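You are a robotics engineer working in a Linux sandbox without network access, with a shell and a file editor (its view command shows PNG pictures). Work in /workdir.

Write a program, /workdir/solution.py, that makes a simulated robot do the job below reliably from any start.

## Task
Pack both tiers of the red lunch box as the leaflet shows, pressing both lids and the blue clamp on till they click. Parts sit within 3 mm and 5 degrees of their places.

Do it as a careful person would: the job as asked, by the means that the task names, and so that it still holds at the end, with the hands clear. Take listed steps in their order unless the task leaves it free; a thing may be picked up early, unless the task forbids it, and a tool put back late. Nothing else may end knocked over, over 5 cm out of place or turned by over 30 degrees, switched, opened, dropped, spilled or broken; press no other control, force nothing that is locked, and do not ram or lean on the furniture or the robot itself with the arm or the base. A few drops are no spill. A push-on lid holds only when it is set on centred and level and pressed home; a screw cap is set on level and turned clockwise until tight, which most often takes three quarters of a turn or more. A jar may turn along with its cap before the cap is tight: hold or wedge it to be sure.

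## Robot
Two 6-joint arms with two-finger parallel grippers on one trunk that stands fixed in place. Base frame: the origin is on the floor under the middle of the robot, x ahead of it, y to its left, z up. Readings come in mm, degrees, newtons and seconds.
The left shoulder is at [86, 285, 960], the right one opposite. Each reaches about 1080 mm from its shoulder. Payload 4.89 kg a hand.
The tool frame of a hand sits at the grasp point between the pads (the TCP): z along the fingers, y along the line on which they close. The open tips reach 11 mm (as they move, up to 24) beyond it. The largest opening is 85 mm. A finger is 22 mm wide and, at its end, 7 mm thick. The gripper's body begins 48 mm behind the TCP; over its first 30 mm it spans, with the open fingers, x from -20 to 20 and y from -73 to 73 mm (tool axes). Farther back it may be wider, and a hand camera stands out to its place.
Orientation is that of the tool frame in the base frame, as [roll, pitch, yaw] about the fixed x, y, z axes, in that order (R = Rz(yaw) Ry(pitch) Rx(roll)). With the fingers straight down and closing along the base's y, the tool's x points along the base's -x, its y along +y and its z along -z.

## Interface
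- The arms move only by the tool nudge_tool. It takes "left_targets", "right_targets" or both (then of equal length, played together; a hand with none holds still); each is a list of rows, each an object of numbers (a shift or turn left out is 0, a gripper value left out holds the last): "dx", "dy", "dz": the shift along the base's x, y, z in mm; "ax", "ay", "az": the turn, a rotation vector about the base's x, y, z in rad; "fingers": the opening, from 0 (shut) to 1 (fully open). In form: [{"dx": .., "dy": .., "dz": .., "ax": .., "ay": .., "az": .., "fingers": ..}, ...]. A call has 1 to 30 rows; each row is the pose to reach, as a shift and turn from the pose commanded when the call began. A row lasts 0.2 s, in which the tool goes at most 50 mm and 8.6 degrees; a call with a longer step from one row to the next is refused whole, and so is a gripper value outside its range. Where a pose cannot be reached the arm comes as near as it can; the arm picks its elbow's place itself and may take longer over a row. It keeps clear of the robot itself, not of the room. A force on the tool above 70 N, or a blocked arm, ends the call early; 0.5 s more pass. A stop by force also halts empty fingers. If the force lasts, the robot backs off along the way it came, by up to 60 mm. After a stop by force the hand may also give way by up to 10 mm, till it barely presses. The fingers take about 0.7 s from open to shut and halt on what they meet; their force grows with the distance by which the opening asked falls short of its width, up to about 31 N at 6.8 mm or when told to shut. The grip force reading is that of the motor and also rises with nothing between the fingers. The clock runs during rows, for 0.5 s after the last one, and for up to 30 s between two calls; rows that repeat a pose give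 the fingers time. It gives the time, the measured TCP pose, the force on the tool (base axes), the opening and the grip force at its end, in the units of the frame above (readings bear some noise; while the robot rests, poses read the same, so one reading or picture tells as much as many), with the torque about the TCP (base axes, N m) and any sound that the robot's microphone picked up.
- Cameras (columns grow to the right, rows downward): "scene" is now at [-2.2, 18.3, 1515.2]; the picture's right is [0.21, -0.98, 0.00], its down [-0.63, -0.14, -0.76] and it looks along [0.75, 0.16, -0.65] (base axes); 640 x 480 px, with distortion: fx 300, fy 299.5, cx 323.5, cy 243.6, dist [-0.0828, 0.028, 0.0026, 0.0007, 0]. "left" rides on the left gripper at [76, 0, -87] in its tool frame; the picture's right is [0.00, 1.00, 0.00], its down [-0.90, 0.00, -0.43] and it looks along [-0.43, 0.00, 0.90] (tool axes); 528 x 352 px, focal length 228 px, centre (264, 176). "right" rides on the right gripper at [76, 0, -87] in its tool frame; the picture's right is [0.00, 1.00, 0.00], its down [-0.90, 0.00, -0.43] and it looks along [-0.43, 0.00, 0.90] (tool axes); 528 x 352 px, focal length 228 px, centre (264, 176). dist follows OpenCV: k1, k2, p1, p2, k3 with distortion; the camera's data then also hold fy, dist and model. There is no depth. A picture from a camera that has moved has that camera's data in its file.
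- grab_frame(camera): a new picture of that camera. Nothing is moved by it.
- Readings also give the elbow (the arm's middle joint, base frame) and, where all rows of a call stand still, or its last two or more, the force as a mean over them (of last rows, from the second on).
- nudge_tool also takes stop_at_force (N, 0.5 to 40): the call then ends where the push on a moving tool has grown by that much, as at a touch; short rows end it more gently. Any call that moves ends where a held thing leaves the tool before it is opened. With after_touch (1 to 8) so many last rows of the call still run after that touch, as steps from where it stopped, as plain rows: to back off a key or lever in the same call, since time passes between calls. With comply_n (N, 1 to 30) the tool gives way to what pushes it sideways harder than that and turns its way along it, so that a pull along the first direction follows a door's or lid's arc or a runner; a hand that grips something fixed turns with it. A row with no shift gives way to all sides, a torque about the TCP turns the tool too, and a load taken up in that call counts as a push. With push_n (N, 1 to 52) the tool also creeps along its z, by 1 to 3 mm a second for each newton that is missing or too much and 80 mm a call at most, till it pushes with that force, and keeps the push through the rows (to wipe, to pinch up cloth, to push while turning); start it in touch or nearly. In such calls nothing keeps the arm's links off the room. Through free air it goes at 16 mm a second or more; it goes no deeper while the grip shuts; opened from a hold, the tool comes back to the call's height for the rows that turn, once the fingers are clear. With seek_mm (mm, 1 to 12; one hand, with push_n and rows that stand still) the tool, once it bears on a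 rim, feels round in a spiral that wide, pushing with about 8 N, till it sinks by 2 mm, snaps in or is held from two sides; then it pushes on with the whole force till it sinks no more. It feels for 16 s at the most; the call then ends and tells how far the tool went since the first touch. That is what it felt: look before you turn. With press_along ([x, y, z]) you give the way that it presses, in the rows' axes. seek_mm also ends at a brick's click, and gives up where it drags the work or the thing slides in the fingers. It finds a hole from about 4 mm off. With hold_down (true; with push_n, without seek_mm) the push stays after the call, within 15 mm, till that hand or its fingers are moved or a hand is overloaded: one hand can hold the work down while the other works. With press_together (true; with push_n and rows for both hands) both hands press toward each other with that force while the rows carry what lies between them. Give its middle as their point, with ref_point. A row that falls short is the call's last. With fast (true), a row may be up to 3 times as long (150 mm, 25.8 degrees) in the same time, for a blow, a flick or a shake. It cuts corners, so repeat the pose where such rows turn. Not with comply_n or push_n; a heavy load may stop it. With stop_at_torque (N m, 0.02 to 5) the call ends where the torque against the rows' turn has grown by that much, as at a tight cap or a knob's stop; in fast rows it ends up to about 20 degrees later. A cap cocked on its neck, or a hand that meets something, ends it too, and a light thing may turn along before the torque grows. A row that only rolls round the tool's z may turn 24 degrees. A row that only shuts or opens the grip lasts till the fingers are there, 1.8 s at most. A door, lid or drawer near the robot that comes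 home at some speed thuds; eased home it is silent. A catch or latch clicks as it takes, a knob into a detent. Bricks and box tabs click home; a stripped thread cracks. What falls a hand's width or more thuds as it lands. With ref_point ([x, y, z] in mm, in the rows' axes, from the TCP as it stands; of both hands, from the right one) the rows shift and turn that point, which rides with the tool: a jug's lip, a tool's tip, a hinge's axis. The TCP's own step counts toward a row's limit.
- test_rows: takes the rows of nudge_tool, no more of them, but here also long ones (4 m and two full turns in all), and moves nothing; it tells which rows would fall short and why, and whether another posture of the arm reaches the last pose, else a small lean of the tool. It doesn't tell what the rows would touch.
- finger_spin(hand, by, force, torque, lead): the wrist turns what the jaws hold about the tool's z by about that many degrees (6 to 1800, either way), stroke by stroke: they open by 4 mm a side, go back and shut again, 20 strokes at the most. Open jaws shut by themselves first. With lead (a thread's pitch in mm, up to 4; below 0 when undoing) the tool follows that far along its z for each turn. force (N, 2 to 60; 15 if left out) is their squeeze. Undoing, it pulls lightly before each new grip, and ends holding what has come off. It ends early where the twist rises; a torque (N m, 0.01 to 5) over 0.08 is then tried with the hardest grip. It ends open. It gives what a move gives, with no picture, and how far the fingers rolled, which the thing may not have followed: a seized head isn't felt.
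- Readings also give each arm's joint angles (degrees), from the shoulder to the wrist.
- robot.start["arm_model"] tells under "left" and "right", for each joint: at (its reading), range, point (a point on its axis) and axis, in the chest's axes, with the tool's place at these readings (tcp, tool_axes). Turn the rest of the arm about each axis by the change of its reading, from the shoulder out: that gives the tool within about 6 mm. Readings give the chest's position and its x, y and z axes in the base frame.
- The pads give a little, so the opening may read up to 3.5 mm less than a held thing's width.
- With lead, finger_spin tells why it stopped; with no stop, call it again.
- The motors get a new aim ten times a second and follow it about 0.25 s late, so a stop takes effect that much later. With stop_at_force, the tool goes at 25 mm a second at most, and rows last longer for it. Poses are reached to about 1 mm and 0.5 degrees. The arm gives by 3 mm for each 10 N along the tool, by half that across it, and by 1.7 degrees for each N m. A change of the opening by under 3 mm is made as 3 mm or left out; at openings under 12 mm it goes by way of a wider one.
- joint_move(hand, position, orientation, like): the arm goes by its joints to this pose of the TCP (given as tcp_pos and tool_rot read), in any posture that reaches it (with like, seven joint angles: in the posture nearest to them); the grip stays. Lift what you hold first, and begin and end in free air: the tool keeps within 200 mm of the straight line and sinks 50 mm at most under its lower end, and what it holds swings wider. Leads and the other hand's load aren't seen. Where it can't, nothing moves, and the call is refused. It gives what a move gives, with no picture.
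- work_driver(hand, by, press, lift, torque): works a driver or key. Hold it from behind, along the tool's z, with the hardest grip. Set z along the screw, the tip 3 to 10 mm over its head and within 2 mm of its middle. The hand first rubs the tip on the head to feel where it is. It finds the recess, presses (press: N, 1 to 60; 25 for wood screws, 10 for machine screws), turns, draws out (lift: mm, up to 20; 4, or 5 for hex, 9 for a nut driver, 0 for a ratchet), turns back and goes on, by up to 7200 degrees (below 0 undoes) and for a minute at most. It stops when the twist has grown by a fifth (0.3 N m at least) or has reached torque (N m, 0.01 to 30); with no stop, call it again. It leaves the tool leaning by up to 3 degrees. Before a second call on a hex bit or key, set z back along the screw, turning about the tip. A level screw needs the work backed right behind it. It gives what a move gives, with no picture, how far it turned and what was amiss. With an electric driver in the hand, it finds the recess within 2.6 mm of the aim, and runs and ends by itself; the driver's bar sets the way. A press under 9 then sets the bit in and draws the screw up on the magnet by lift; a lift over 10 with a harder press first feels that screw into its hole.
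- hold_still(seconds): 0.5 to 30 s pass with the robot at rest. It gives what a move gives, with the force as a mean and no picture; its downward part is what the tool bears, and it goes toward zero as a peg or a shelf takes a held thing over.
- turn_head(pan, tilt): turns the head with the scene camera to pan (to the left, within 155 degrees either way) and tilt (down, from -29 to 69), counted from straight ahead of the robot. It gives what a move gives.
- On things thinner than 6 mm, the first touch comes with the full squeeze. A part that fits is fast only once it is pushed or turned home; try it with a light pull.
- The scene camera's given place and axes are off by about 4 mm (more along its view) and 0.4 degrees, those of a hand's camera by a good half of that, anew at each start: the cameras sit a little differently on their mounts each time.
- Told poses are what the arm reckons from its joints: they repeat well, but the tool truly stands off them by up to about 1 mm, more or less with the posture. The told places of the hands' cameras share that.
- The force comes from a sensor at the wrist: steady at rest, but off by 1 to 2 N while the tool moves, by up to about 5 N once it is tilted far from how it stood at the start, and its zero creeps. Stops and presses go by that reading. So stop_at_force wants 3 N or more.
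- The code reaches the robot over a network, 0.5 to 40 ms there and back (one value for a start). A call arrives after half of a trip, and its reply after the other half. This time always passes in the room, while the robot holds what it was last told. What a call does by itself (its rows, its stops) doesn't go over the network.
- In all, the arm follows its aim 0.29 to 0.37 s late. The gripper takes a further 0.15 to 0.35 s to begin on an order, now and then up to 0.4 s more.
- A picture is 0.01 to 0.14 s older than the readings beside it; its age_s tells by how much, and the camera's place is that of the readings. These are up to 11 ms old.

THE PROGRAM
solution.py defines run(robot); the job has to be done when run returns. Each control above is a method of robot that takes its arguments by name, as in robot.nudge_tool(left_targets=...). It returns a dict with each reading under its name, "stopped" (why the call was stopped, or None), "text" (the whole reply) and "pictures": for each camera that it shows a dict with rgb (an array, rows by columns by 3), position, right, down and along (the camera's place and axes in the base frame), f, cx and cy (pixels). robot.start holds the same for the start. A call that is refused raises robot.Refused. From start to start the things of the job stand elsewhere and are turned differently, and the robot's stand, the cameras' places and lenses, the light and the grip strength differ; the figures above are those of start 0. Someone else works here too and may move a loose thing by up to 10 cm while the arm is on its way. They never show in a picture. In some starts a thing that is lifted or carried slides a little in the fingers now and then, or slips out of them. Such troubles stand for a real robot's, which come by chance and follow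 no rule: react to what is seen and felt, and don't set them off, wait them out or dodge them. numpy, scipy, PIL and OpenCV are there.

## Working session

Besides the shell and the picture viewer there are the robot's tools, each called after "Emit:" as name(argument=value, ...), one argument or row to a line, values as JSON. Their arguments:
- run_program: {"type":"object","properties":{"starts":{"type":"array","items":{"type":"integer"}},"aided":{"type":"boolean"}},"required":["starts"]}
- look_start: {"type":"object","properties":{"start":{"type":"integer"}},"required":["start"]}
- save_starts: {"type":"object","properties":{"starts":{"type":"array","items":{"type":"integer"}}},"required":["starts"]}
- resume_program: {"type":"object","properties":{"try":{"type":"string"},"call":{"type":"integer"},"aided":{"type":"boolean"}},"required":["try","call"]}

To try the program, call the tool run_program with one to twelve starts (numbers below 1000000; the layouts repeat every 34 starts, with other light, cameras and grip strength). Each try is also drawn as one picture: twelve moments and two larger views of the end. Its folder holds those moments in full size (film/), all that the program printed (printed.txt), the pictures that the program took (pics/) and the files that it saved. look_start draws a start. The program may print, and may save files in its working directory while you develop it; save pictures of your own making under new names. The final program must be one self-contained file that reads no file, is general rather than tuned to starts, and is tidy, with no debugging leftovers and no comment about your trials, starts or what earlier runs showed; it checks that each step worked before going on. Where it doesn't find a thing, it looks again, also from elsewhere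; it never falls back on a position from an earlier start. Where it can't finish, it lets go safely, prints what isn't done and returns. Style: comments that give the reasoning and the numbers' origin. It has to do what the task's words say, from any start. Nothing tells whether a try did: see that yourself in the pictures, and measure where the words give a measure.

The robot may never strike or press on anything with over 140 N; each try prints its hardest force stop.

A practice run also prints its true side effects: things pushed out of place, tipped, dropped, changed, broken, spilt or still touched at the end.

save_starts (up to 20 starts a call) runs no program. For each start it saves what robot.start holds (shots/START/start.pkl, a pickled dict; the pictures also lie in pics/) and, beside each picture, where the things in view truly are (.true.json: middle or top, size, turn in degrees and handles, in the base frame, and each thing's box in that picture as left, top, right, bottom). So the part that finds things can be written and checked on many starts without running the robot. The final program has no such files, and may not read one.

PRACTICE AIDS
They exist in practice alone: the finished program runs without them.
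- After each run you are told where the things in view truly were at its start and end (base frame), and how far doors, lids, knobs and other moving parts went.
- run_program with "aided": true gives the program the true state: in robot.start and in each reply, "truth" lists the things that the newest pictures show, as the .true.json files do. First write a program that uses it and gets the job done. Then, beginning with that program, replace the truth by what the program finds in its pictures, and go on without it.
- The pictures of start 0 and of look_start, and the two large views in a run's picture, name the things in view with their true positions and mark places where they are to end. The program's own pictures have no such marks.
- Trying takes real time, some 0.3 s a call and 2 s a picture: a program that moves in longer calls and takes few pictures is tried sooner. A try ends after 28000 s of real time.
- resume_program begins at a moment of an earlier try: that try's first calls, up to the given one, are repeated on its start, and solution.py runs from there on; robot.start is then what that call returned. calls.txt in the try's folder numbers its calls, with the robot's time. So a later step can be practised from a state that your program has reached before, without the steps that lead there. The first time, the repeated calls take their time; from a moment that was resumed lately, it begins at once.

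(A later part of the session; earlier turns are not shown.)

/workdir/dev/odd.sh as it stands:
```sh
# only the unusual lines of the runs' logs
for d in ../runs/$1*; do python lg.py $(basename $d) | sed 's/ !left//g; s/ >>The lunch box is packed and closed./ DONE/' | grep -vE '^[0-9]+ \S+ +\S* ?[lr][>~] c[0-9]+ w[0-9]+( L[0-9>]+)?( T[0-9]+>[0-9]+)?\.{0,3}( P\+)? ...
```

Emit:
run_program(
  starts=[155,157,158,159,160,161,162,163,164,165,166,169],
  aided=true,
)

```text
start 155: the program ran to its end; ended at 2034 s after 1053 calls; force stops 0; side effects: none; picture: runs/043_start155/film.png
truly, at the start (base frame, mm): lunch box middle [779.0, -7.0, 753.0], turned -93.0 degrees; box divider middle [610.0, 55.0, 747.0], turned 161.0 degrees; side dish tier middle [798.0, 195.0, 753.0], turned 10.0 degrees; rice roll middle [749.0, -252.0, 757.0], turned -159.0 degrees; rice roll middle [624.0, -328.0, 757.0], turned 21.0 degrees; rice roll middle [889.0, -369.0, 757.0], turned -78.0 degrees; sesame toast finger middle [643.0, -492.0, 740.0], turned 179.0 degrees; sesame toast finger middle [779.0, -488.0, 740.0], turned -52.0 degrees; salad cup middle [970.0, -297.0, 743.0], turned 83.0 degrees; stew cup middle [671.0, -423.0, 755.0], turned -23.0 degrees; omelette slice middle [757.0, -313.0, 754.0], turned 175.0 degrees; omelette slice middle [921.0, -28.0, 742.0], turned -54.0 degrees; small sausage middle [967.0, -123.0, 739.0], turned -70.0 degrees; small sausage middle [912.0, 45.0, 739.0], turned 160.0 degrees; cherry tomato middle [886.0, -425.0, 753.0], turned 14.0 degrees; cherry tomato middle [589.0, -223.0, 741.0], turned 104.0 degrees
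truly, at the end (base frame, mm): lunch box middle [778.0, -8.0, 753.0], turned -93.0 degrees; side dish tier middle [777.0, -8.0, 808.0], turned -93.0 degrees; sealing lid middle [778.0, -8.0, 781.0], turned -93.0 degrees; lunch box lid middle [777.0, -8.0, 836.0], turned -93.0 degrees; lid clamp middle [778.0, -8.0, 803.0], turned 87.0 degrees
[1052] >> The lunch box is packed and closed.

start 157: the program ran to its end; ended at 2101 s after 1098 calls; force stops 0; side effects: none; picture: runs/043_start157/film.png
truly, at the start (base frame, mm): lunch box middle [769.0, 190.0, 753.0], turned 3.0 degrees; box divider middle [617.0, 217.0, 747.0], turned -47.0 degrees; side dish tier middle [809.0, 341.0, 753.0], turned -12.0 degrees; rice roll middle [787.0, 51.0, 745.0], turned 63.0 degrees; rice roll middle [636.0, 65.0, 745.0], turned -164.0 degrees; rice roll middle [816.0, -20.0, 757.0], turned -75.0 degrees; sesame toast finger middle [719.0, -201.0, 752.0], turned 48.0 degrees; sesame toast finger middle [602.0, -319.0, 740.0], turned -19.0 degrees; salad cup middle [950.0, -44.0, 743.0], turned -45.0 degrees; stew cup middle [775.0, -322.0, 743.0], turned 163.0 degrees; omelette slice middle [936.0, -126.0, 750.0], turned -153.0 degrees; omelette slice middle [593.0, 118.0, 742.0], turned -176.0 degrees; small sausage middle [963.0, 29.0, 739.0], turned -139.0 degrees; small sausage middle [703.0, 58.0, 739.0], turned 177.0 degrees; cherry tomato middle [586.0, -213.0, 741.0], turned -78.0 degrees; cherry tomato middle [583.0, -84.0, 741.0], turned -31.0 degrees
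truly, at the end (base frame, mm): lunch box middle [769.0, 189.0, 753.0], turned 5.0 degrees; side dish tier middle [769.0, 189.0, 808.0], turned 5.0 degrees; sealing lid middle [769.0, 189.0, 781.0], turned -175.0 degrees; lunch box lid middle [769.0, 189.0, 836.0], turned 5.0 degrees; lid clamp middle [769.0, 189.0, 803.0], turned 6.0 degrees
[1097] >> The lunch box is packed and closed.

start 158: the program ran to its end; ended at 2408 s after 1243 calls; force stops 0; side effects: none; picture: runs/043_start158/film.png
truly, at the start (base frame, mm): lunch box middle [787.0, 93.0, 753.0], turned -81.0 degrees; box divider middle [673.0, 133.0, 747.0], turned -15.0 degrees; side dish tier middle [849.0, 302.0, 753.0], turned -104.0 degrees; rice roll middle [665.0, -12.0, 751.0], turned 8.0 degrees; rice roll middle [726.0, -225.0, 757.0], turned 143.0 degrees; rice roll middle [612.0, -274.0, 745.0], turned 141.0 degrees; sesame toast finger middle [798.0, -71.0, 752.0], turned 20.0 degrees; sesame toast finger middle [781.0, -403.0, 740.0], turned 141.0 degrees; salad cup middle [603.0, 76.0, 743.0], turned 89.0 degrees; stew cup middle [915.0, 69.0, 743.0], turned -145.0 degrees; omelette slice middle [879.0, -371.0, 748.0], turned 75.0 degrees; omelette slice middle [822.0, -346.0, 754.0], turned -13.0 degrees; small sausage middle [856.0, -68.0, 751.0], turned -123.0 degrees; small sausage middle [839.0, -254.0, 751.0], turned -19.0 degrees; cherry tomato middle [740.0, -92.0, 753.0], turned -177.0 degrees; cherry tomato middle [951.0, -295.0, 753.0], turned -141.0 degrees
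truly, at the end (base frame, mm): lunch box middle [787.0, 90.0, 753.0], turned -81.0 degrees; side dish tier middle [787.0, 89.0, 808.0], turned 100.0 degrees; sealing lid middle [787.0, 90.0, 781.0], turned 100.0 degrees; lunch box lid middle [787.0, 89.0, 836.0], turned 99.0 degrees; lid clamp middle [787.0, 90.0, 803.0], turned -80.0 degrees
[1242] >> The lunch box is packed and closed.

start 159: the program ran to its end; ended at 2606 s after 1347 calls; force stops 0; side effects: none; picture: runs/043_start159/film.png
truly, at the start (base frame, mm): lunch box middle [817.0, 135.0, 753.0], turned -88.0 degrees; box divider middle [700.0, 91.0, 747.0], turned -21.0 degrees; side dish tier middle [759.0, 357.0, 753.0], turned -174.0 degrees; rice roll middle [938.0, 64.0, 745.0], turned 50.0 degrees; rice roll middle [715.0, -326.0, 745.0], turned 67.0 degrees; rice roll middle [724.0, -115.0, 757.0], turned 159.0 degrees; sesame toast finger middle [918.0, -166.0, 752.0], turned 95.0 degrees; sesame toast finger middle [641.0, -127.0, 745.0], turned 148.0 degrees; salad cup middle [772.0, -15.0, 755.0], turned 29.0 degrees; stew cup middle [885.0, -333.0, 743.0], turned 167.0 degrees; omelette slice middle [929.0, 236.0, 742.0], turned 162.0 degrees; omelette slice middle [723.0, 190.0, 742.0], turned 99.0 degrees; small sausage middle [992.0, -90.0, 739.0], turned -88.0 degrees; small sausage middle [803.0, -241.0, 751.0], turned -162.0 degrees; cherry tomato middle [871.0, -83.0, 753.0], turned -177.0 degrees; cherry tomato middle [815.0, -290.0, 753.0], turned -44.0 degrees
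truly, at the end (base frame, mm): lunch box middle [818.0, 134.0, 753.0], turned -88.0 degrees; side dish tier middle [818.0, 135.0, 808.0], turned 92.0 degrees; sealing lid middle [818.0, 134.0, 781.0], turned -88.0 degrees; lunch box lid middle [818.0, 135.0, 836.0], turned 93.0 degrees; lid clamp middle [818.0, 134.0, 803.0], turned -88.0 degrees
[1346] >> The lunch box is packed and closed.

start 160: the program ran to its end; ended at 2096 s after 1123 calls; force stops 0; side effects: none; picture: runs/043_start160/film.png
truly, at the start (base frame, mm): lunch box middle [848.0, 72.0, 753.0], turned -166.0 degrees; box divider middle [608.0, 12.0, 747.0], turned 6.0 degrees; side dish tier middle [723.0, 233.0, 753.0], turned -1.0 degrees; rice roll middle [641.0, -287.0, 757.0], turned 99.0 degrees; rice roll middle [703.0, -184.0, 757.0], turned -107.0 degrees; rice roll middle [761.0, -282.0, 757.0], turned -90.0 degrees; sesame toast finger middle [845.0, -409.0, 749.0], turned 172.0 degrees; sesame toast finger middle [639.0, -433.0, 740.0], turned 130.0 degrees; salad cup middle [953.0, -163.0, 743.0], turned -4.0 degrees; stew cup middle [692.0, 1.0, 743.0], turned -44.0 degrees; omelette slice middle [877.0, -341.0, 754.0], turned -103.0 degrees; omelette slice middle [793.0, -193.0, 754.0], turned 60.0 degrees; small sausage middle [598.0, -75.0, 739.0], turned 126.0 degrees; small sausage middle [963.0, -377.0, 739.0], turned -89.0 degrees; cherry tomato middle [587.0, -163.0, 741.0], turned -62.0 degrees; cherry tomato middle [785.0, -443.0, 741.0], turned 73.0 degrees
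truly, at the end (base frame, mm): lunch box middle [808.0, 91.0, 753.0], turned -167.0 degrees; side dish tier middle [808.0, 91.0, 808.0], turned 13.0 degrees; salad cup middle [997.0, 55.0, 750.0], turned -97.0 degrees; stew cup middle [692.0, 1.0, 743.0], turned -44.0 degrees; omelette slice middle [877.0, -341.0, 754.0], turned -103.0 degrees; omelette slice middle [793.0, -193.0, 754.0], turned 60.0 degrees; small sausage middle [598.0, -75.0, 739.0], turned 126.0 degrees; small sausage middle [963.0, -377.0, 739.0], turned -89.0 degrees; cherry tomato middle [587.0, -163.0, 741.0], turned -62.0 degrees; cherry tomato middle [785.0, -443.0, 741.0], turned 73.0 degrees; broccoli floret middle [725.0, -344.0, 754.0], turned -153.0 degrees; broccoli floret middle [829.0, -91.0, 754.0], turned 2.0 degrees; sealing lid middle [808.0, 91.0, 781.0], turned 13.0 degrees; lunch box lid middle [926.0, 383.0, 741.0], turned 4.0 degrees; lid clamp middle [929.0, 251.0, 787.0], turned -5.0 degrees
[1121] >> Stopping: the salad cup does not get into its place. Not done: salad cup, stew cup, omelette slice, omelette slice, sausage, sausage, broccoli, broccoli, tomato, tomato, red lid, clamp

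start 161: the program ran to its end; ended at 2225 s after 1109 calls; force stops 0; side effects: none; picture: runs/043_start161/film.png
truly, at the start (base frame, mm): lunch box middle [802.0, 64.0, 753.0], turned -92.0 degrees; box divider middle [981.0, 58.0, 747.0], turned -2.0 degrees; side dish tier middle [775.0, 226.0, 753.0], turned -5.0 degrees; rice roll middle [624.0, -175.0, 757.0], turned -142.0 degrees; rice roll middle [597.0, -57.0, 745.0], turned -161.0 degrees; rice roll middle [844.0, -142.0, 757.0], turned -116.0 degrees; sesame toast finger middle [897.0, -420.0, 741.0], turned 80.0 degrees; sesame toast finger middle [828.0, -266.0, 752.0], turned 94.0 degrees; salad cup middle [915.0, -58.0, 743.0], turned 48.0 degrees; stew cup middle [898.0, -272.0, 755.0], turned 64.0 degrees; omelette slice middle [766.0, -273.0, 754.0], turned 70.0 degrees; omelette slice middle [739.0, -432.0, 742.0], turned 123.0 degrees; small sausage middle [666.0, 0.0, 739.0], turned -108.0 degrees; small sausage middle [714.0, -319.0, 751.0], turned 41.0 degrees; cherry tomato middle [595.0, -389.0, 741.0], turned -37.0 degrees; cherry tomato middle [715.0, -24.0, 742.0], turned -98.0 degrees
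truly, at the end (base frame, mm): lunch box middle [803.0, 61.0, 753.0], turned -93.0 degrees; side dish tier middle [804.0, 61.0, 808.0], turned 87.0 degrees; sealing lid middle [803.0, 61.0, 781.0], turned 87.0 degrees; lunch box lid middle [804.0, 61.0, 836.0], turned -93.0 degrees; lid clamp middle [803.0, 61.0, 803.0], turned 87.0 degrees
[1108] >> The lunch box is packed and closed.

start 162: the program ran to its end; ended at 2105 s after 1080 calls; force stops 0; side effects: none; picture: runs/043_start162/film.png
truly, at the start (base frame, mm): lunch box middle [821.0, 55.0, 753.0], turned 168.0 degrees; box divider middle [659.0, 271.0, 747.0], turned -15.0 degrees; side dish tier middle [808.0, 238.0, 753.0], turned -17.0 degrees; rice roll middle [602.0, 51.0, 745.0], turned -138.0 degrees; rice roll middle [772.0, -180.0, 757.0], turned 77.0 degrees; rice roll middle [633.0, -209.0, 757.0], turned -88.0 degrees; sesame toast finger middle [862.0, -342.0, 752.0], turned -159.0 degrees; sesame toast finger middle [774.0, -110.0, 752.0], turned 146.0 degrees; salad cup middle [959.0, 193.0, 743.0], turned -123.0 degrees; stew cup middle [875.0, -172.0, 755.0], turned -33.0 degrees; omelette slice middle [945.0, 66.0, 742.0], turned -74.0 degrees; omelette slice middle [668.0, 175.0, 742.0], turned -134.0 degrees; small sausage middle [786.0, -262.0, 751.0], turned -71.0 degrees; small sausage middle [599.0, -71.0, 739.0], turned -61.0 degrees; cherry tomato middle [695.0, 2.0, 741.0], turned 70.0 degrees; cherry tomato middle [986.0, -102.0, 741.0], turned -168.0 degrees
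truly, at the end (base frame, mm): lunch box middle [805.0, 64.0, 753.0], turned 168.0 degrees; side dish tier middle [805.0, 64.0, 808.0], turned -12.0 degrees; sealing lid middle [805.0, 64.0, 781.0], turned 168.0 degrees; lunch box lid middle [805.0, 64.0, 836.0], turned -13.0 degrees; lid clamp middle [805.0, 64.0, 803.0], turned 168.0 degrees
[1079] >> The lunch box is packed and closed.

start 163: the program ran to its end; ended at 1741 s after 925 calls; force stops 0; side effects: none; picture: runs/043_start163/film.png
truly, at the start (base frame, mm): lunch box middle [777.0, 190.0, 753.0], turned -90.0 degrees; box divider middle [656.0, 224.0, 747.0], turned 178.0 degrees; side dish tier middle [779.0, 407.0, 753.0], turned 143.0 degrees; rice roll middle [907.0, -185.0, 757.0], turned 116.0 degrees; rice roll middle [754.0, -103.0, 757.0], turned -41.0 degrees; rice roll middle [887.0, 31.0, 757.0], turned 160.0 degrees; sesame toast finger middle [861.0, -42.0, 752.0], turned -103.0 degrees; sesame toast finger middle [915.0, -256.0, 749.0], turned -15.0 degrees; salad cup middle [901.0, 178.0, 743.0], turned 168.0 degrees; stew cup middle [945.0, -61.0, 743.0], turned -122.0 degrees; omelette slice middle [655.0, 18.0, 754.0], turned 24.0 degrees; omelette slice middle [738.0, -38.0, 754.0], turned -79.0 degrees; small sausage middle [681.0, -188.0, 751.0], turned 89.0 degrees; small sausage middle [594.0, -240.0, 739.0], turned 105.0 degrees; cherry tomato middle [593.0, -113.0, 741.0], turned 170.0 degrees; cherry tomato middle [594.0, 133.0, 741.0], turned -49.0 degrees
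truly, at the end (base frame, mm): lunch box middle [777.0, 189.0, 753.0], turned -90.0 degrees; side dish tier middle [776.0, 189.0, 808.0], turned -91.0 degrees; sealing lid middle [777.0, 189.0, 781.0], turned 89.0 degrees; lunch box lid middle [776.0, 189.0, 836.0], turned 90.0 degrees; lid clamp middle [777.0, 189.0, 803.0], turned 90.0 degrees
[924] >> The lunch box is packed and closed.

start 164: the program ran to its end; ended at 2344 s after 1245 calls; force stops 0; side effects: none; picture: runs/043_start164/film.png
truly, at the start (base frame, mm): lunch box middle [877.0, 95.0, 753.0], turned 52.0 degrees; box divider middle [708.0, 102.0, 747.0], turned 119.0 degrees; side dish tier middle [815.0, 330.0, 753.0], turned 172.0 degrees; rice roll middle [894.0, -53.0, 757.0], turned 98.0 degrees; rice roll middle [698.0, -105.0, 757.0], turned 84.0 degrees; rice roll middle [953.0, -113.0, 745.0], turned -102.0 degrees; sesame toast finger middle [772.0, -113.0, 752.0], turned 107.0 degrees; sesame toast finger middle [852.0, -395.0, 740.0], turned 81.0 degrees; salad cup middle [605.0, 66.0, 743.0], turned -1.0 degrees; stew cup middle [678.0, -342.0, 755.0], turned -63.0 degrees; omelette slice middle [719.0, -39.0, 754.0], turned -174.0 degrees; omelette slice middle [834.0, -319.0, 754.0], turned -16.0 degrees; small sausage middle [602.0, -49.0, 739.0], turned 95.0 degrees; small sausage middle [783.0, -214.0, 751.0], turned -112.0 degrees; cherry tomato middle [903.0, -222.0, 753.0], turned -111.0 degrees; cherry tomato middle [755.0, -389.0, 741.0], turned 72.0 degrees
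truly, at the end (base frame, mm): lunch box middle [848.0, 115.0, 753.0], turned 66.0 degrees; side dish tier middle [847.0, 115.0, 808.0], turned -113.0 degrees; sealing lid middle [848.0, 115.0, 781.0], turned 67.0 degrees; lunch box lid middle [847.0, 115.0, 836.0], turned 66.0 degrees; lid clamp middle [848.0, 115.0, 803.0], turned 66.0 degrees
[1244] >> The lunch box is packed and closed.

start 165: the program ran to its end; ended at 2258 s after 1195 calls; force stops 0; side effects: none; picture: runs/043_start165/film.png
truly, at the start (base frame, mm): lunch box middle [846.0, 108.0, 753.0], turned 73.0 degrees; box divider middle [668.0, 66.0, 747.0], turned -87.0 degrees; side dish tier middle [829.0, 314.0, 753.0], turned 4.0 degrees; rice roll middle [591.0, -219.0, 746.0], turned 155.0 degrees; rice roll middle [665.0, -382.0, 745.0], turned -56.0 degrees; rice roll middle [697.0, -131.0, 757.0], turned 99.0 degrees; sesame toast finger middle [767.0, -247.0, 752.0], turned -94.0 degrees; sesame toast finger middle [654.0, -1.0, 740.0], turned 127.0 degrees; salad cup middle [668.0, -215.0, 755.0], turned -45.0 degrees; stew cup middle [727.0, -40.0, 755.0], turned -98.0 degrees; omelette slice middle [598.0, -305.0, 748.0], turned 12.0 degrees; omelette slice middle [710.0, 180.0, 742.0], turned -82.0 degrees; small sausage middle [962.0, 63.0, 739.0], turned 81.0 degrees; small sausage middle [603.0, -78.0, 745.0], turned -151.0 degrees; cherry tomato middle [958.0, -161.0, 741.0], turned 63.0 degrees; cherry tomato middle [910.0, -317.0, 753.0], turned 169.0 degrees
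truly, at the end (base frame, mm): lunch box middle [846.0, 111.0, 753.0], turned 73.0 degrees; side dish tier middle [846.0, 111.0, 808.0], turned -107.0 degrees; sealing lid middle [846.0, 111.0, 781.0], turned -107.0 degrees; lunch box lid middle [846.0, 111.0, 836.0], turned -107.0 degrees; lid clamp middle [846.0, 111.0, 803.0], turned -107.0 degrees
[1194] >> The lunch box is packed and closed.

start 166: the program ran to its end; ended at 2106 s after 1110 calls; force stops 0; side effects: none; picture: runs/043_start166/film.png
truly, at the start (base frame, mm): lunch box middle [807.0, 185.0, 753.0], turned 90.0 degrees; box divider middle [634.0, 178.0, 747.0], turned 154.0 degrees; side dish tier middle [826.0, 380.0, 753.0], turned 11.0 degrees; rice roll middle [622.0, 43.0, 757.0], turned -49.0 degrees; rice roll middle [937.0, -153.0, 752.0], turned 86.0 degrees; rice roll middle [681.0, -31.0, 757.0], turned 128.0 degrees; sesame toast finger middle [706.0, -160.0, 752.0], turned 106.0 degrees; sesame toast finger middle [869.0, 4.0, 752.0], turned 94.0 degrees; salad cup middle [952.0, -39.0, 743.0], turned 23.0 degrees; stew cup middle [820.0, -302.0, 743.0], turned 58.0 degrees; omelette slice middle [968.0, 270.0, 742.0], turned -82.0 degrees; omelette slice middle [779.0, -169.0, 754.0], turned 16.0 degrees; small sausage middle [704.0, 76.0, 747.0], turned -69.0 degrees; small sausage middle [932.0, 92.0, 739.0], turned 164.0 degrees; cherry tomato middle [815.0, 21.0, 753.0], turned 167.0 degrees; cherry tomato middle [595.0, -91.0, 741.0], turned 141.0 degrees
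truly, at the end (base frame, mm): lunch box middle [809.0, 185.0, 753.0], turned 90.0 degrees; side dish tier middle [809.0, 186.0, 808.0], turned 90.0 degrees; sealing lid middle [809.0, 185.0, 781.0], turned -90.0 degrees; lunch box lid middle [809.0, 186.0, 836.0], turned -90.0 degrees; lid clamp middle [809.0, 185.0, 803.0], turned -90.0 degrees
[1109] >> The lunch box is packed and closed.

start 169: the program ran to its end; ended at 2687 s after 1383 calls; force stops 0; side effects: none; picture: runs/043_start169/film.png
truly, at the start (base frame, mm): lunch box middle [809.0, 110.0, 753.0], turned 92.0 degrees; box divider middle [687.0, 95.0, 747.0], turned 78.0 degrees; side dish tier middle [835.0, 287.0, 753.0], turned 4.0 degrees; rice roll middle [798.0, -304.0, 757.0], turned -172.0 degrees; rice roll middle [869.0, -313.0, 757.0], turned -87.0 degrees; rice roll middle [914.0, -222.0, 757.0], turned 43.0 degrees; sesame toast finger middle [649.0, -309.0, 741.0], turned 179.0 degrees; sesame toast finger middle [722.0, -333.0, 752.0], turned 29.0 degrees; salad cup middle [965.0, -360.0, 751.0], turned 86.0 degrees; stew cup middle [825.0, -403.0, 743.0], turned 43.0 degrees; omelette slice middle [922.0, 194.0, 742.0], turned 148.0 degrees; omelette slice middle [805.0, -198.0, 754.0], turned 142.0 degrees; small sausage middle [665.0, -385.0, 739.0], turned 107.0 degrees; small sausage middle [648.0, -21.0, 739.0], turned 114.0 degrees; cherry tomato middle [785.0, -12.0, 742.0], turned 161.0 degrees; cherry tomato middle [1018.0, -194.0, 741.0], turned 139.0 degrees
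truly, at the end (base frame, mm): lunch box middle [811.0, 109.0, 753.0], turned 92.0 degrees; side dish tier middle [811.0, 109.0, 808.0], turned 92.0 degrees; sealing lid middle [811.0, 109.0, 781.0], turned -88.0 degrees; lunch box lid middle [811.0, 109.0, 836.0], turned -88.0 degrees; lid clamp middle [811.0, 109.0, 803.0], turned -88.0 degrees
[1382] >> The lunch box is packed and closed.
```

```bash
cd /workdir/dev && bash odd.sh 043 | cut -c1-170 | head -150
```

```text
== 043_start155
68 divid l> P+ ok (0.,0.4,t0) >>The rice roll is not where it was; looking for it.
316 toast r> OFF toas[-0.8 -1.5 -0. ]t0.5 (-0.6,-0.9,t0)
1025 clamp l> L10>10 P+ DONE
END 2034.4 
== 043_start157
68 divid l> >>the left arm was stopped in row 4 (left hand): the held thing left the tool
88 divid l>. P+ OFF divi[-7.6 -2. 4.4]t31.6 (0.,-0.4,t0)
133 divid l> L33>10 T32>0 close w2.9 False 8.8/40.7  >>the fingers missed the divider. ok (0.1,0.2,t0)
160 rice  l> stop 2.8 above; F [ 0.6 0. -0.2] T [ 6.6 -99.8 0. ] ok (0.8,-0.5,t0)
477 upper l> >>the upper tier does not sit in the hand as it should.
547 salad r> L30>30 ok (1.,-1.,t0) >>The stew cup is not where it was; looking for it.
1070 clamp l> L10>10 P+ DONE
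END 2101.5 
== 043_start158
209 rice  r~ L13>10 T113>90 >>the right arm was stopped in row 12 (right hand): the held thing left the t >>The rice roll is not where it was; looking for it.
291 rice  r~ L30>60 T90>0 >>the right arm fell short. >>the right arm fell short.
373 rice  l> ok (0.8,1.,t0) >>The toast finger is not where it was; looking for it.
564 upper l> >>the upper tier does not sit in the hand as it should.
1215 clamp l> P+ DONE
END 2408.2 
== 043_start159
104 rice  l~ L10>10 close w32.4 True 29.1/1.3 31.2/0.6 30.8/0.3 30.8/0.4 30.4/0.6 30.0/0.2
417 white l> >>the white lid has gone from under the hand.
466 upper l> >>the upper tier does not sit in the hand as it should.
767 sausa r> L10>10 ! thud stopped in ro >>the right arm was stopped in row 8 (right hand): the held thing left the to >>The sausage is not where it was; looking for it.
813 sausa l> L10>10 ok (-0.2,1.2,t180)
936 brocc r~ L10>10 >>the right arm was stopped in row 8 (right hand): the held thing left the to >>The broccoli is not where it was; looking for it.
1012 brocc l> ok OFF sala[-2.4 0. -0.7]t0.1 (-1.8,0.1,t0) OFF sala[-1.9 -0.1 -0. ]t0.0 (-1.8,0.1,t0) >>the salad cup cannot be gripped. OFF sala[-1.9 -0.1 -0. ]t0.0 (-1.8
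1122 tomat l> ok (-0.1,0.9,t0) OFF stew[ 2.3 -0.6 -0.3]t0.5 (1.8,-0.1,t0) OFF stew[ 2.2 -0.4 -0. ]t0.0 (1.8,-0.1,t0) >>the stew cup cannot be gripped. OFF stew[ 2. -0.5 -
1198 tomat r> ok (-0.4,0.1,t0) OFF sala[-2.4 0.3 -0.7]t0.3 (-1.8,0.1,t0) ok (-1.8,0.1,t0)
1319 clamp l> P+ DONE
END 2606.3 
== 043_start160
329 toast r> L21>0 T21>0 >>the toast finger has slipped out of the hand.
452 upper l> >>the upper tier does not sit in the hand as it should.
521 salad r> L10>10 ! thud stopped in ro >>the right arm was stopped in row 9 (right hand): the held thing left the to >>The salad cup is not where it was; looking for it
613 salad r~ L31>40 T47>0 close w45.0 False 47.7/0.0 41.5/0.1 41.5/0.1 41.5/0.1 40.3/0.1 40.3/0. >>the fingers missed the salad cup. >>the salad cup cannot be gripped. >>
END 2096.3 
== 043_start161
141 rice  r> L10>10 >>The rice roll is not where it was; looking for it. >>The rice roll is not where it was; looking for it.
217 rice  l> OFF rice[-0.7 1.4 0. ]t1.2 (-0.3,1.,t0)
286 rice  l> ok (-0.4,0.2,t0) >>The toast finger is not where it was; looking for it.
675 omele r> OFF omel[ 0.9 -1.3 0. ]t0.6 (0.4,-0.4,t0)
774 sausa r> OFF saus[-0.9 -1.6 0. ]t0.0 (-0.1,-0.9,t0)
925 tomat l> ok (2.1,-0.8,t103)
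971 tomat r> ok (-0.1,-2.2,t12)
1015 red l l> >>the red lid does not sit in the hand as it should.
1080 clamp l> L20>20 P+ DONE
END 2225.1 
== 043_start162
134 rice  l> OFF rice[-1.5 0.2 0. ]t0.1 (-1.7,1.2,t0)
345 toast r> ok (0.1,-0.7,t0) >>The omelette slice is not where it was; looking for it.
1051 clamp l> L20>20 P+ DONE
END 2105.3 
== 043_start163
254 toast r> OFF toas[-1.4 0.7 -0. ]t0.0 (-0.7,-0.,t0)
647 sausa l> ok (0.6,-1.8,t108)
821 tomat l> ok (-0.2,-2.,t0)
898 clamp l> L10>10 P+ DONE
END 1740.8 
== 043_start164
339 toast l> OFF toas[-2.6 1.3 -0. ]t14.7 (1.2,-1.3,t0) >>the toast finger cannot be gripped. ok (1.2,-1.3,t0)
430 toast l> OFF toas[-1.8 -0. 0. ]t0.4 (-2.3,-0.1,t0)
1216 clamp l> P+ DONE
END 2343.6 
== 043_start165
407 white l>..... P+
736 sausa l> ok (1.,1.,t36)
809 brocc l> ok (534.8,81.4,t0)
1167 clamp l> P+ DONE
END 2258.2 
== 043_start166
323 toast l> OFF toas[ 1.3 1. -0. ]t0.2 (0.4,0.,t0)
507 salad r> L20>20 OFF sala[-1.7 0.6 -0. ]t0.0 (-1.8,-0.,t0)
568 stew  r> L30>30 OFF stew[-1.8 1.5 -0. ]t0.0 (-2.2,1.,t0)
944 tomat l> OFF toma[ 0.2 1.6 -0.1]t0.0 (0.8,1.,t0)
1082 clamp l> P+ DONE
END 2105.8 
== 043_start169
156 rice  r> ok (-0.2,0.,t0) >>The rice roll is not where it was; looking for it.
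511 salad r> L25>10 T31>0 stop 2.1 above; F [-1. 0.1 0.1] T [ 28.1 110.9 4.8] ok (1.2,-0.,t0)
631 omele r> L10>10 ! thud  >>the omelette slice has slipped out of the hand. >>The omelette slice is not where it was; looking for it.
792 sausa l> L10>10 >>the left arm was stopped in row 4 (left hand): the held thing left the tool
870 sausa r> L10>10 ! thud stopped in ro >>the right arm was stopped in row 13 (right hand): the held thing left the t >>The sausage is not where it was; looking for it.
1007 brocc l> ! thud stopped in ro >>the left arm was stopped in row 12 (left hand): the held thing left the too >>The broccoli is not where it was; looking for it.
1173 tomat l> ok (-0.1,-0.1,t40)
1355 clamp l> P+ DONE
END 2687.2 
```

```bash
cd /workdir/runs/043_start160 && awk -F'[][]' '$2>=500' log.txt | cut -c1-200 | head -120; ls; cat printed.txt | tail -30 | cut -c1-200
```

```text
[505]   press from 0.1: True -0.0/6N/0.1 0.1/2N/0.1
[505]   let go at bottom 54.8 F [-0.2  0.2  2.1] opening 2.8>19.0
[514]   follow white lid s0.50 moved [ 0.1 -0.2  0. ] 0.01 (no truth)
[514]   locate upper tier r15 True at [808.2  90.5 808. ] s0.69 moved 0.4 err [ 0.2 -0.5  0. ] yaw 0.2 tilt 0/0 
[514]   check upper tier ok [-0.5  0.3  0. ] turn 0.2 
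[521]   locate salad cup r15 True at [ 952.7 -162.5  743.5] s0.69 moved 0.1 err [-0.3  0.5  0.5] yaw 0.0 tilt 0/0 
[521] MOVE salad cup right -> place c1.0 g0.0 w45 lean 10>10 tilt 0>0
[531]   close w45.0 True 45.3/18.1 45.3/18.1
[533]    ! thud stopped in row 9 (right hand): the held thing left the tool; the commanded pose is now the measured one
[537] >> Trying again: the right arm was stopped in row 9 (right hand): the held thing left the tool; the commanded pose is now the measured one.
[541]   let go at bottom 124.0 F [ 0.6 -0.6  0.1] opening 41.9>41.9
[553]   locate salad cup r15 False at [861.5 -23.4 743.5] s0.69 moved 0.0 err [-105.5   84.6   -6.5] yaw 0.0 tilt 0/80 
[553] >> The salad cup is not where it was; looking for it.
[559]   locate salad cup r160 True at [ 967.1 -106.9  750.3] s0.89 moved 134.8 err [0.1 1.1 0.3] yaw 0.0 tilt 80/80 
[567]   locate salad cup r15 True at [ 967.1 -106.8  750.3] s0.90 moved 0.1 err [0.1 1.2 0.3] yaw 0.0 tilt 80/80 
[581]   locate salad cup r15 True at [966.3 -57.8 749.8] s0.89 moved 2.8 err [ 0.3  1.2 -0.2] yaw 0.0 tilt 80/80 
[596]   locate salad cup r15 True at [950.1 -11.9 749.9] s0.92 moved 9.8 err [-0.9  1.1 -0.1] yaw 0.0 tilt 80/80 
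[613]   locate salad cup r15 True at [959.5  26.4 754.1] s0.53 moved 18.4 err [-2.5 -4.6  4.1] yaw 0.0 tilt 47/80 
[613] MOVE salad cup right -> [ 720.  -152.   755.5] c7.5 g0.0 w45 lean 31>40 tilt 47>0
[670]   close w45.0 False 47.7/0.0 41.5/0.1 41.5/0.1 41.5/0.1 40.3/0.1 40.3/0.1 40.3/0.1 39.7/0.1 39.7/0.1
[670]   let go at bottom 0.0 F [ 0.4 -0.6  1.1] opening 47.7>61.0
[672] >> Trying again: the fingers missed the salad cup.
[716]   locate salad cup r10000.0 True at [961.1  30.2 750.4] s0.81 moved 3.9 err [-0.9 -0.8  0.4] yaw 0.0 tilt 82/80 
[724]   follow white lid s0.50 moved [ 0.2 -0.2  0. ] -0.03 (no truth)
[724]   locate upper tier r15 True at [808.1  90.5 808. ] s0.71 moved 0.5 err [ 0.1 -0.5  0. ] yaw 0.2 tilt 0/0 
[731]   locate salad cup r15 True at [961.9  30.  749.5] s0.81 moved 1.2 err [-0.1 -1.  -0.5] yaw 0.0 tilt 81/80 
[731] >> Trying again: the salad cup cannot be gripped.
[739]   locate salad cup r15 True at [961.8  30.  749.9] s0.81 moved 0.4 err [-0.2 -1.  -0.1] yaw 0.0 tilt 80/80 
[739] >> Trying again: the salad cup cannot be gripped.
[746]   locate salad cup r15 True at [961.8  30.  750.1] s0.79 moved 0.2 err [-0.2 -1.   0.1] yaw 0.0 tilt 80/80 
[746] >> Trying again: the salad cup cannot be gripped.
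[752]   locate salad cup r15 True at [961.8  29.8 749.6] s0.82 moved 0.6 err [-0.2 -1.2 -0.4] yaw 0.0 tilt 81/80 
[752] >> Trying again: the salad cup cannot be gripped.
[760]   locate salad cup r15 True at [961.8  30.  749.9] s0.84 moved 0.4 err [-0.2 -1.  -0.1] yaw 0.0 tilt 80/80 
[760] >> Trying again: the salad cup cannot be gripped.
[768]   locate salad cup r15 True at [961.7  29.9 749.8] s0.84 moved 0.1 err [-0.3 -1.1 -0.2] yaw 0.0 tilt 80/80 
[768] >> Trying again: the salad cup cannot be gripped.
[811]   locate salad cup r10000.0 True at [960.9  30.9 750.8] s0.80 moved 1.6 err [-1.1 -0.1  0.8] yaw 0.0 tilt 80/80 
[820]   follow white lid s0.51 moved [ 0.3 -0.6  0. ] -0.13 (no truth)
[820]   locate upper tier r15 True at [808.2  90.4 808. ] s0.69 moved 0.6 err [ 0.2 -0.6  0. ] yaw 0.1 tilt 0/0 
[827]   locate salad cup r15 True at [962.   29.7 749.5] s0.80 moved 2.1 err [-0.  -1.3 -0.5] yaw 0.0 tilt 81/80 
[827] >> Trying again: the salad cup cannot be gripped.
[833]   locate salad cup r15 True at [961.4  30.2 750.1] s0.83 moved 1.0 err [-0.6 -0.8  0.1] yaw 0.0 tilt 81/80 
[833] >> Trying again: the salad cup cannot be gripped.
[841]   locate salad cup r15 True at [961.7  29.7 749.7] s0.81 moved 0.7 err [-0.3 -1.3 -0.3] yaw 0.0 tilt 81/80 
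[841] >> Trying again: the salad cup cannot be gripped.
[847]   locate salad cup r15 True at [961.7  29.9 749.9] s0.85 moved 0.3 err [-0.3 -1.1 -0.1] yaw 0.0 tilt 80/80 
[847] >> Trying again: the salad cup cannot be gripped.
[853]   locate salad cup r15 True at [961.7  30.  750.2] s0.82 moved 0.4 err [-0.3 -1.   0.2] yaw 0.0 tilt 80/80 
[853] >> Trying again: the salad cup cannot be gripped.
[859]   locate salad cup r15 True at [961.8  29.9 749.8] s0.80 moved 0.5 err [-0.2 -1.1 -0.2] yaw 0.0 tilt 81/80 
[859] >> Trying again: the salad cup cannot be gripped.
[901]   locate salad cup r10000.0 True at [961.4  31.2 750.4] s0.85 moved 1.5 err [-0.6  0.2  0.4] yaw 0.0 tilt 79/80 
[909]   follow white lid s0.53 moved [ 0.5 -0.4  0. ] 0.05 (no truth)
[909]   locate upper tier r15 True at [808.3  90.4 808. ] s0.68 moved 0.5 err [ 0.3 -0.6  0. ] yaw 0.2 tilt 0/0 
[916]   locate salad cup r15 True at [961.8  29.9 749.7] s0.81 moved 1.5 err [-0.2 -1.1 -0.3] yaw 0.0 tilt 81/80 
[916] >> Trying again: the salad cup cannot be gripped.
[923]   locate salad cup r15 True at [961.8  29.9 750. ] s0.83 moved 0.3 err [-0.2 -1.1 -0. ] yaw 0.0 tilt 80/80 
[943]   locate salad cup r15 True at [996.1  54.2 750.2] s0.79 moved 10.2 err [-0.9 -0.8  0.2] yaw 0.0 tilt 81/80 
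[943] >> Trying again: the salad cup cannot be gripped.
[951]   locate salad cup r15 True at [996.6  54.2 750.1] s0.88 moved 0.5 err [-0.4 -0.8  0.1] yaw 0.0 tilt 80/80 
[951] >> Trying again: the salad cup cannot be gripped.
[959]   locate salad cup r15 True at [996.3  54.2 750.3] s0.88 moved 0.3 err [-0.7 -0.8  0.3] yaw 0.0 tilt 80/80 
[959] >> Trying again: the salad cup cannot be gripped.
[965]   locate salad cup r15 True at [996.4  54.1 750.1] s0.89 moved 0.2 err [-0.6 -0.9  0.1] yaw 0.0 tilt 80/80 
[965] >> Trying again: the salad cup cannot be gripped.
[1007]   locate salad cup r10000.0 True at [995.4  54.7 751.6] s0.88 moved 1.8 err [-1.6 -0.3  1.6] yaw 0.0 tilt 79/80 
[1015]   follow white lid s0.53 moved [ 0.6 -0.4  0. ] -0.06 (no truth)
[1015]   locate upper tier r15 True at [808.4  90.3 808. ] s0.70 moved 0.6 err [ 0.4 -0.7  0. ] yaw 0.2 tilt 0/0 
[1023]   locate salad cup r15 True at [996.4  54.4 750.3] s0.88 moved 1.6 err [-0.6 -0.6  0.3] yaw 0.0 tilt 80/80 
[1023] >> Trying again: the salad cup cannot be gripped.
[1030]   locate salad cup r15 True at [996.5  54.2 750.3] s0.89 moved 0.3 err [-0.5 -0.8  0.3] yaw 0.0 tilt 80/80 
[1030] >> Trying again: the salad cup cannot be gripped.
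[1036]   locate salad cup r15 True at [996.6  54.2 750.1] s0.89 moved 0.2 err [-0.4 -0.8  0.1] yaw 0.0 tilt 80/80 
[1036] >> Trying again: the salad cup cannot be gripped.
[1043]   locate salad cup r15 True at [996.6  54.4 750. ] s0.88 moved 0.2 err [-0.4 -0.6  0. ] yaw 0.0 tilt 80/80 
[1043] >> Trying again: the salad cup cannot be gripped.
[1049]   locate salad cup r15 True at [996.3  54.4 750.2] s0.88 moved 0.4 err [-0.7 -0.6  0.2] yaw 0.0 tilt 80/80 
[1049] >> Trying again: the salad cup cannot be gripped.
[1056]   locate salad cup r15 True at [996.4  54.3 750.3] s0.88 moved 0.2 err [-0.6 -0.7  0.3] yaw 0.0 tilt 80/80 
[1056] >> Trying again: the salad cup cannot be gripped.
[1098]   locate salad cup r10000.0 True at [995.9  55.  751. ] s0.79 moved 1.2 err [-1.1  0.   1. ] yaw 0.0 tilt 79/80 
[1107]   follow white lid s0.52 moved [ 0.2 -0.2  0. ] -0.12 (no truth)
[1107]   locate upper tier r15 True at [808.3  90.4 808. ] s0.71 moved 0.4 err [ 0.3 -0.6  0. ] yaw 0.3 tilt 0/0 
[1115]   locate salad cup r15 True at [996.5  54.3 750.3] s0.87 moved 1.2 err [-0.5 -0.7  0.3] yaw 0.0 tilt 80/80 
[1115] >> Trying again: the salad cup cannot be gripped.
[1121]   locate salad cup r15 True at [996.4  54.3 750.2] s0.90 moved 0.1 err [-0.6 -0.7  0.2] yaw 0.0 tilt 80/80 
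[1121] >> Trying again: the salad cup cannot be gripped.
[1121] >> Stopping: the salad cup does not get into its place. Not done: salad cup, stew cup, omelette slice, omelette slice, sausage, sausage, broccoli, broccoli, tomato, tomato, red lid, clamp
[1123] END 2096.3 pics 321 real 1003 cpu 140
calls.txt
events.pkl
film
film.png
log.txt
pics
printed.txt
solution.py
[1121] >> Stopping: the salad cup does not get into its place. Not done: salad cup, stew cup, omelette slice, omelette slice, sausage, sausage, broccoli, broccoli, tomato, tomato, red lid, clamp
```

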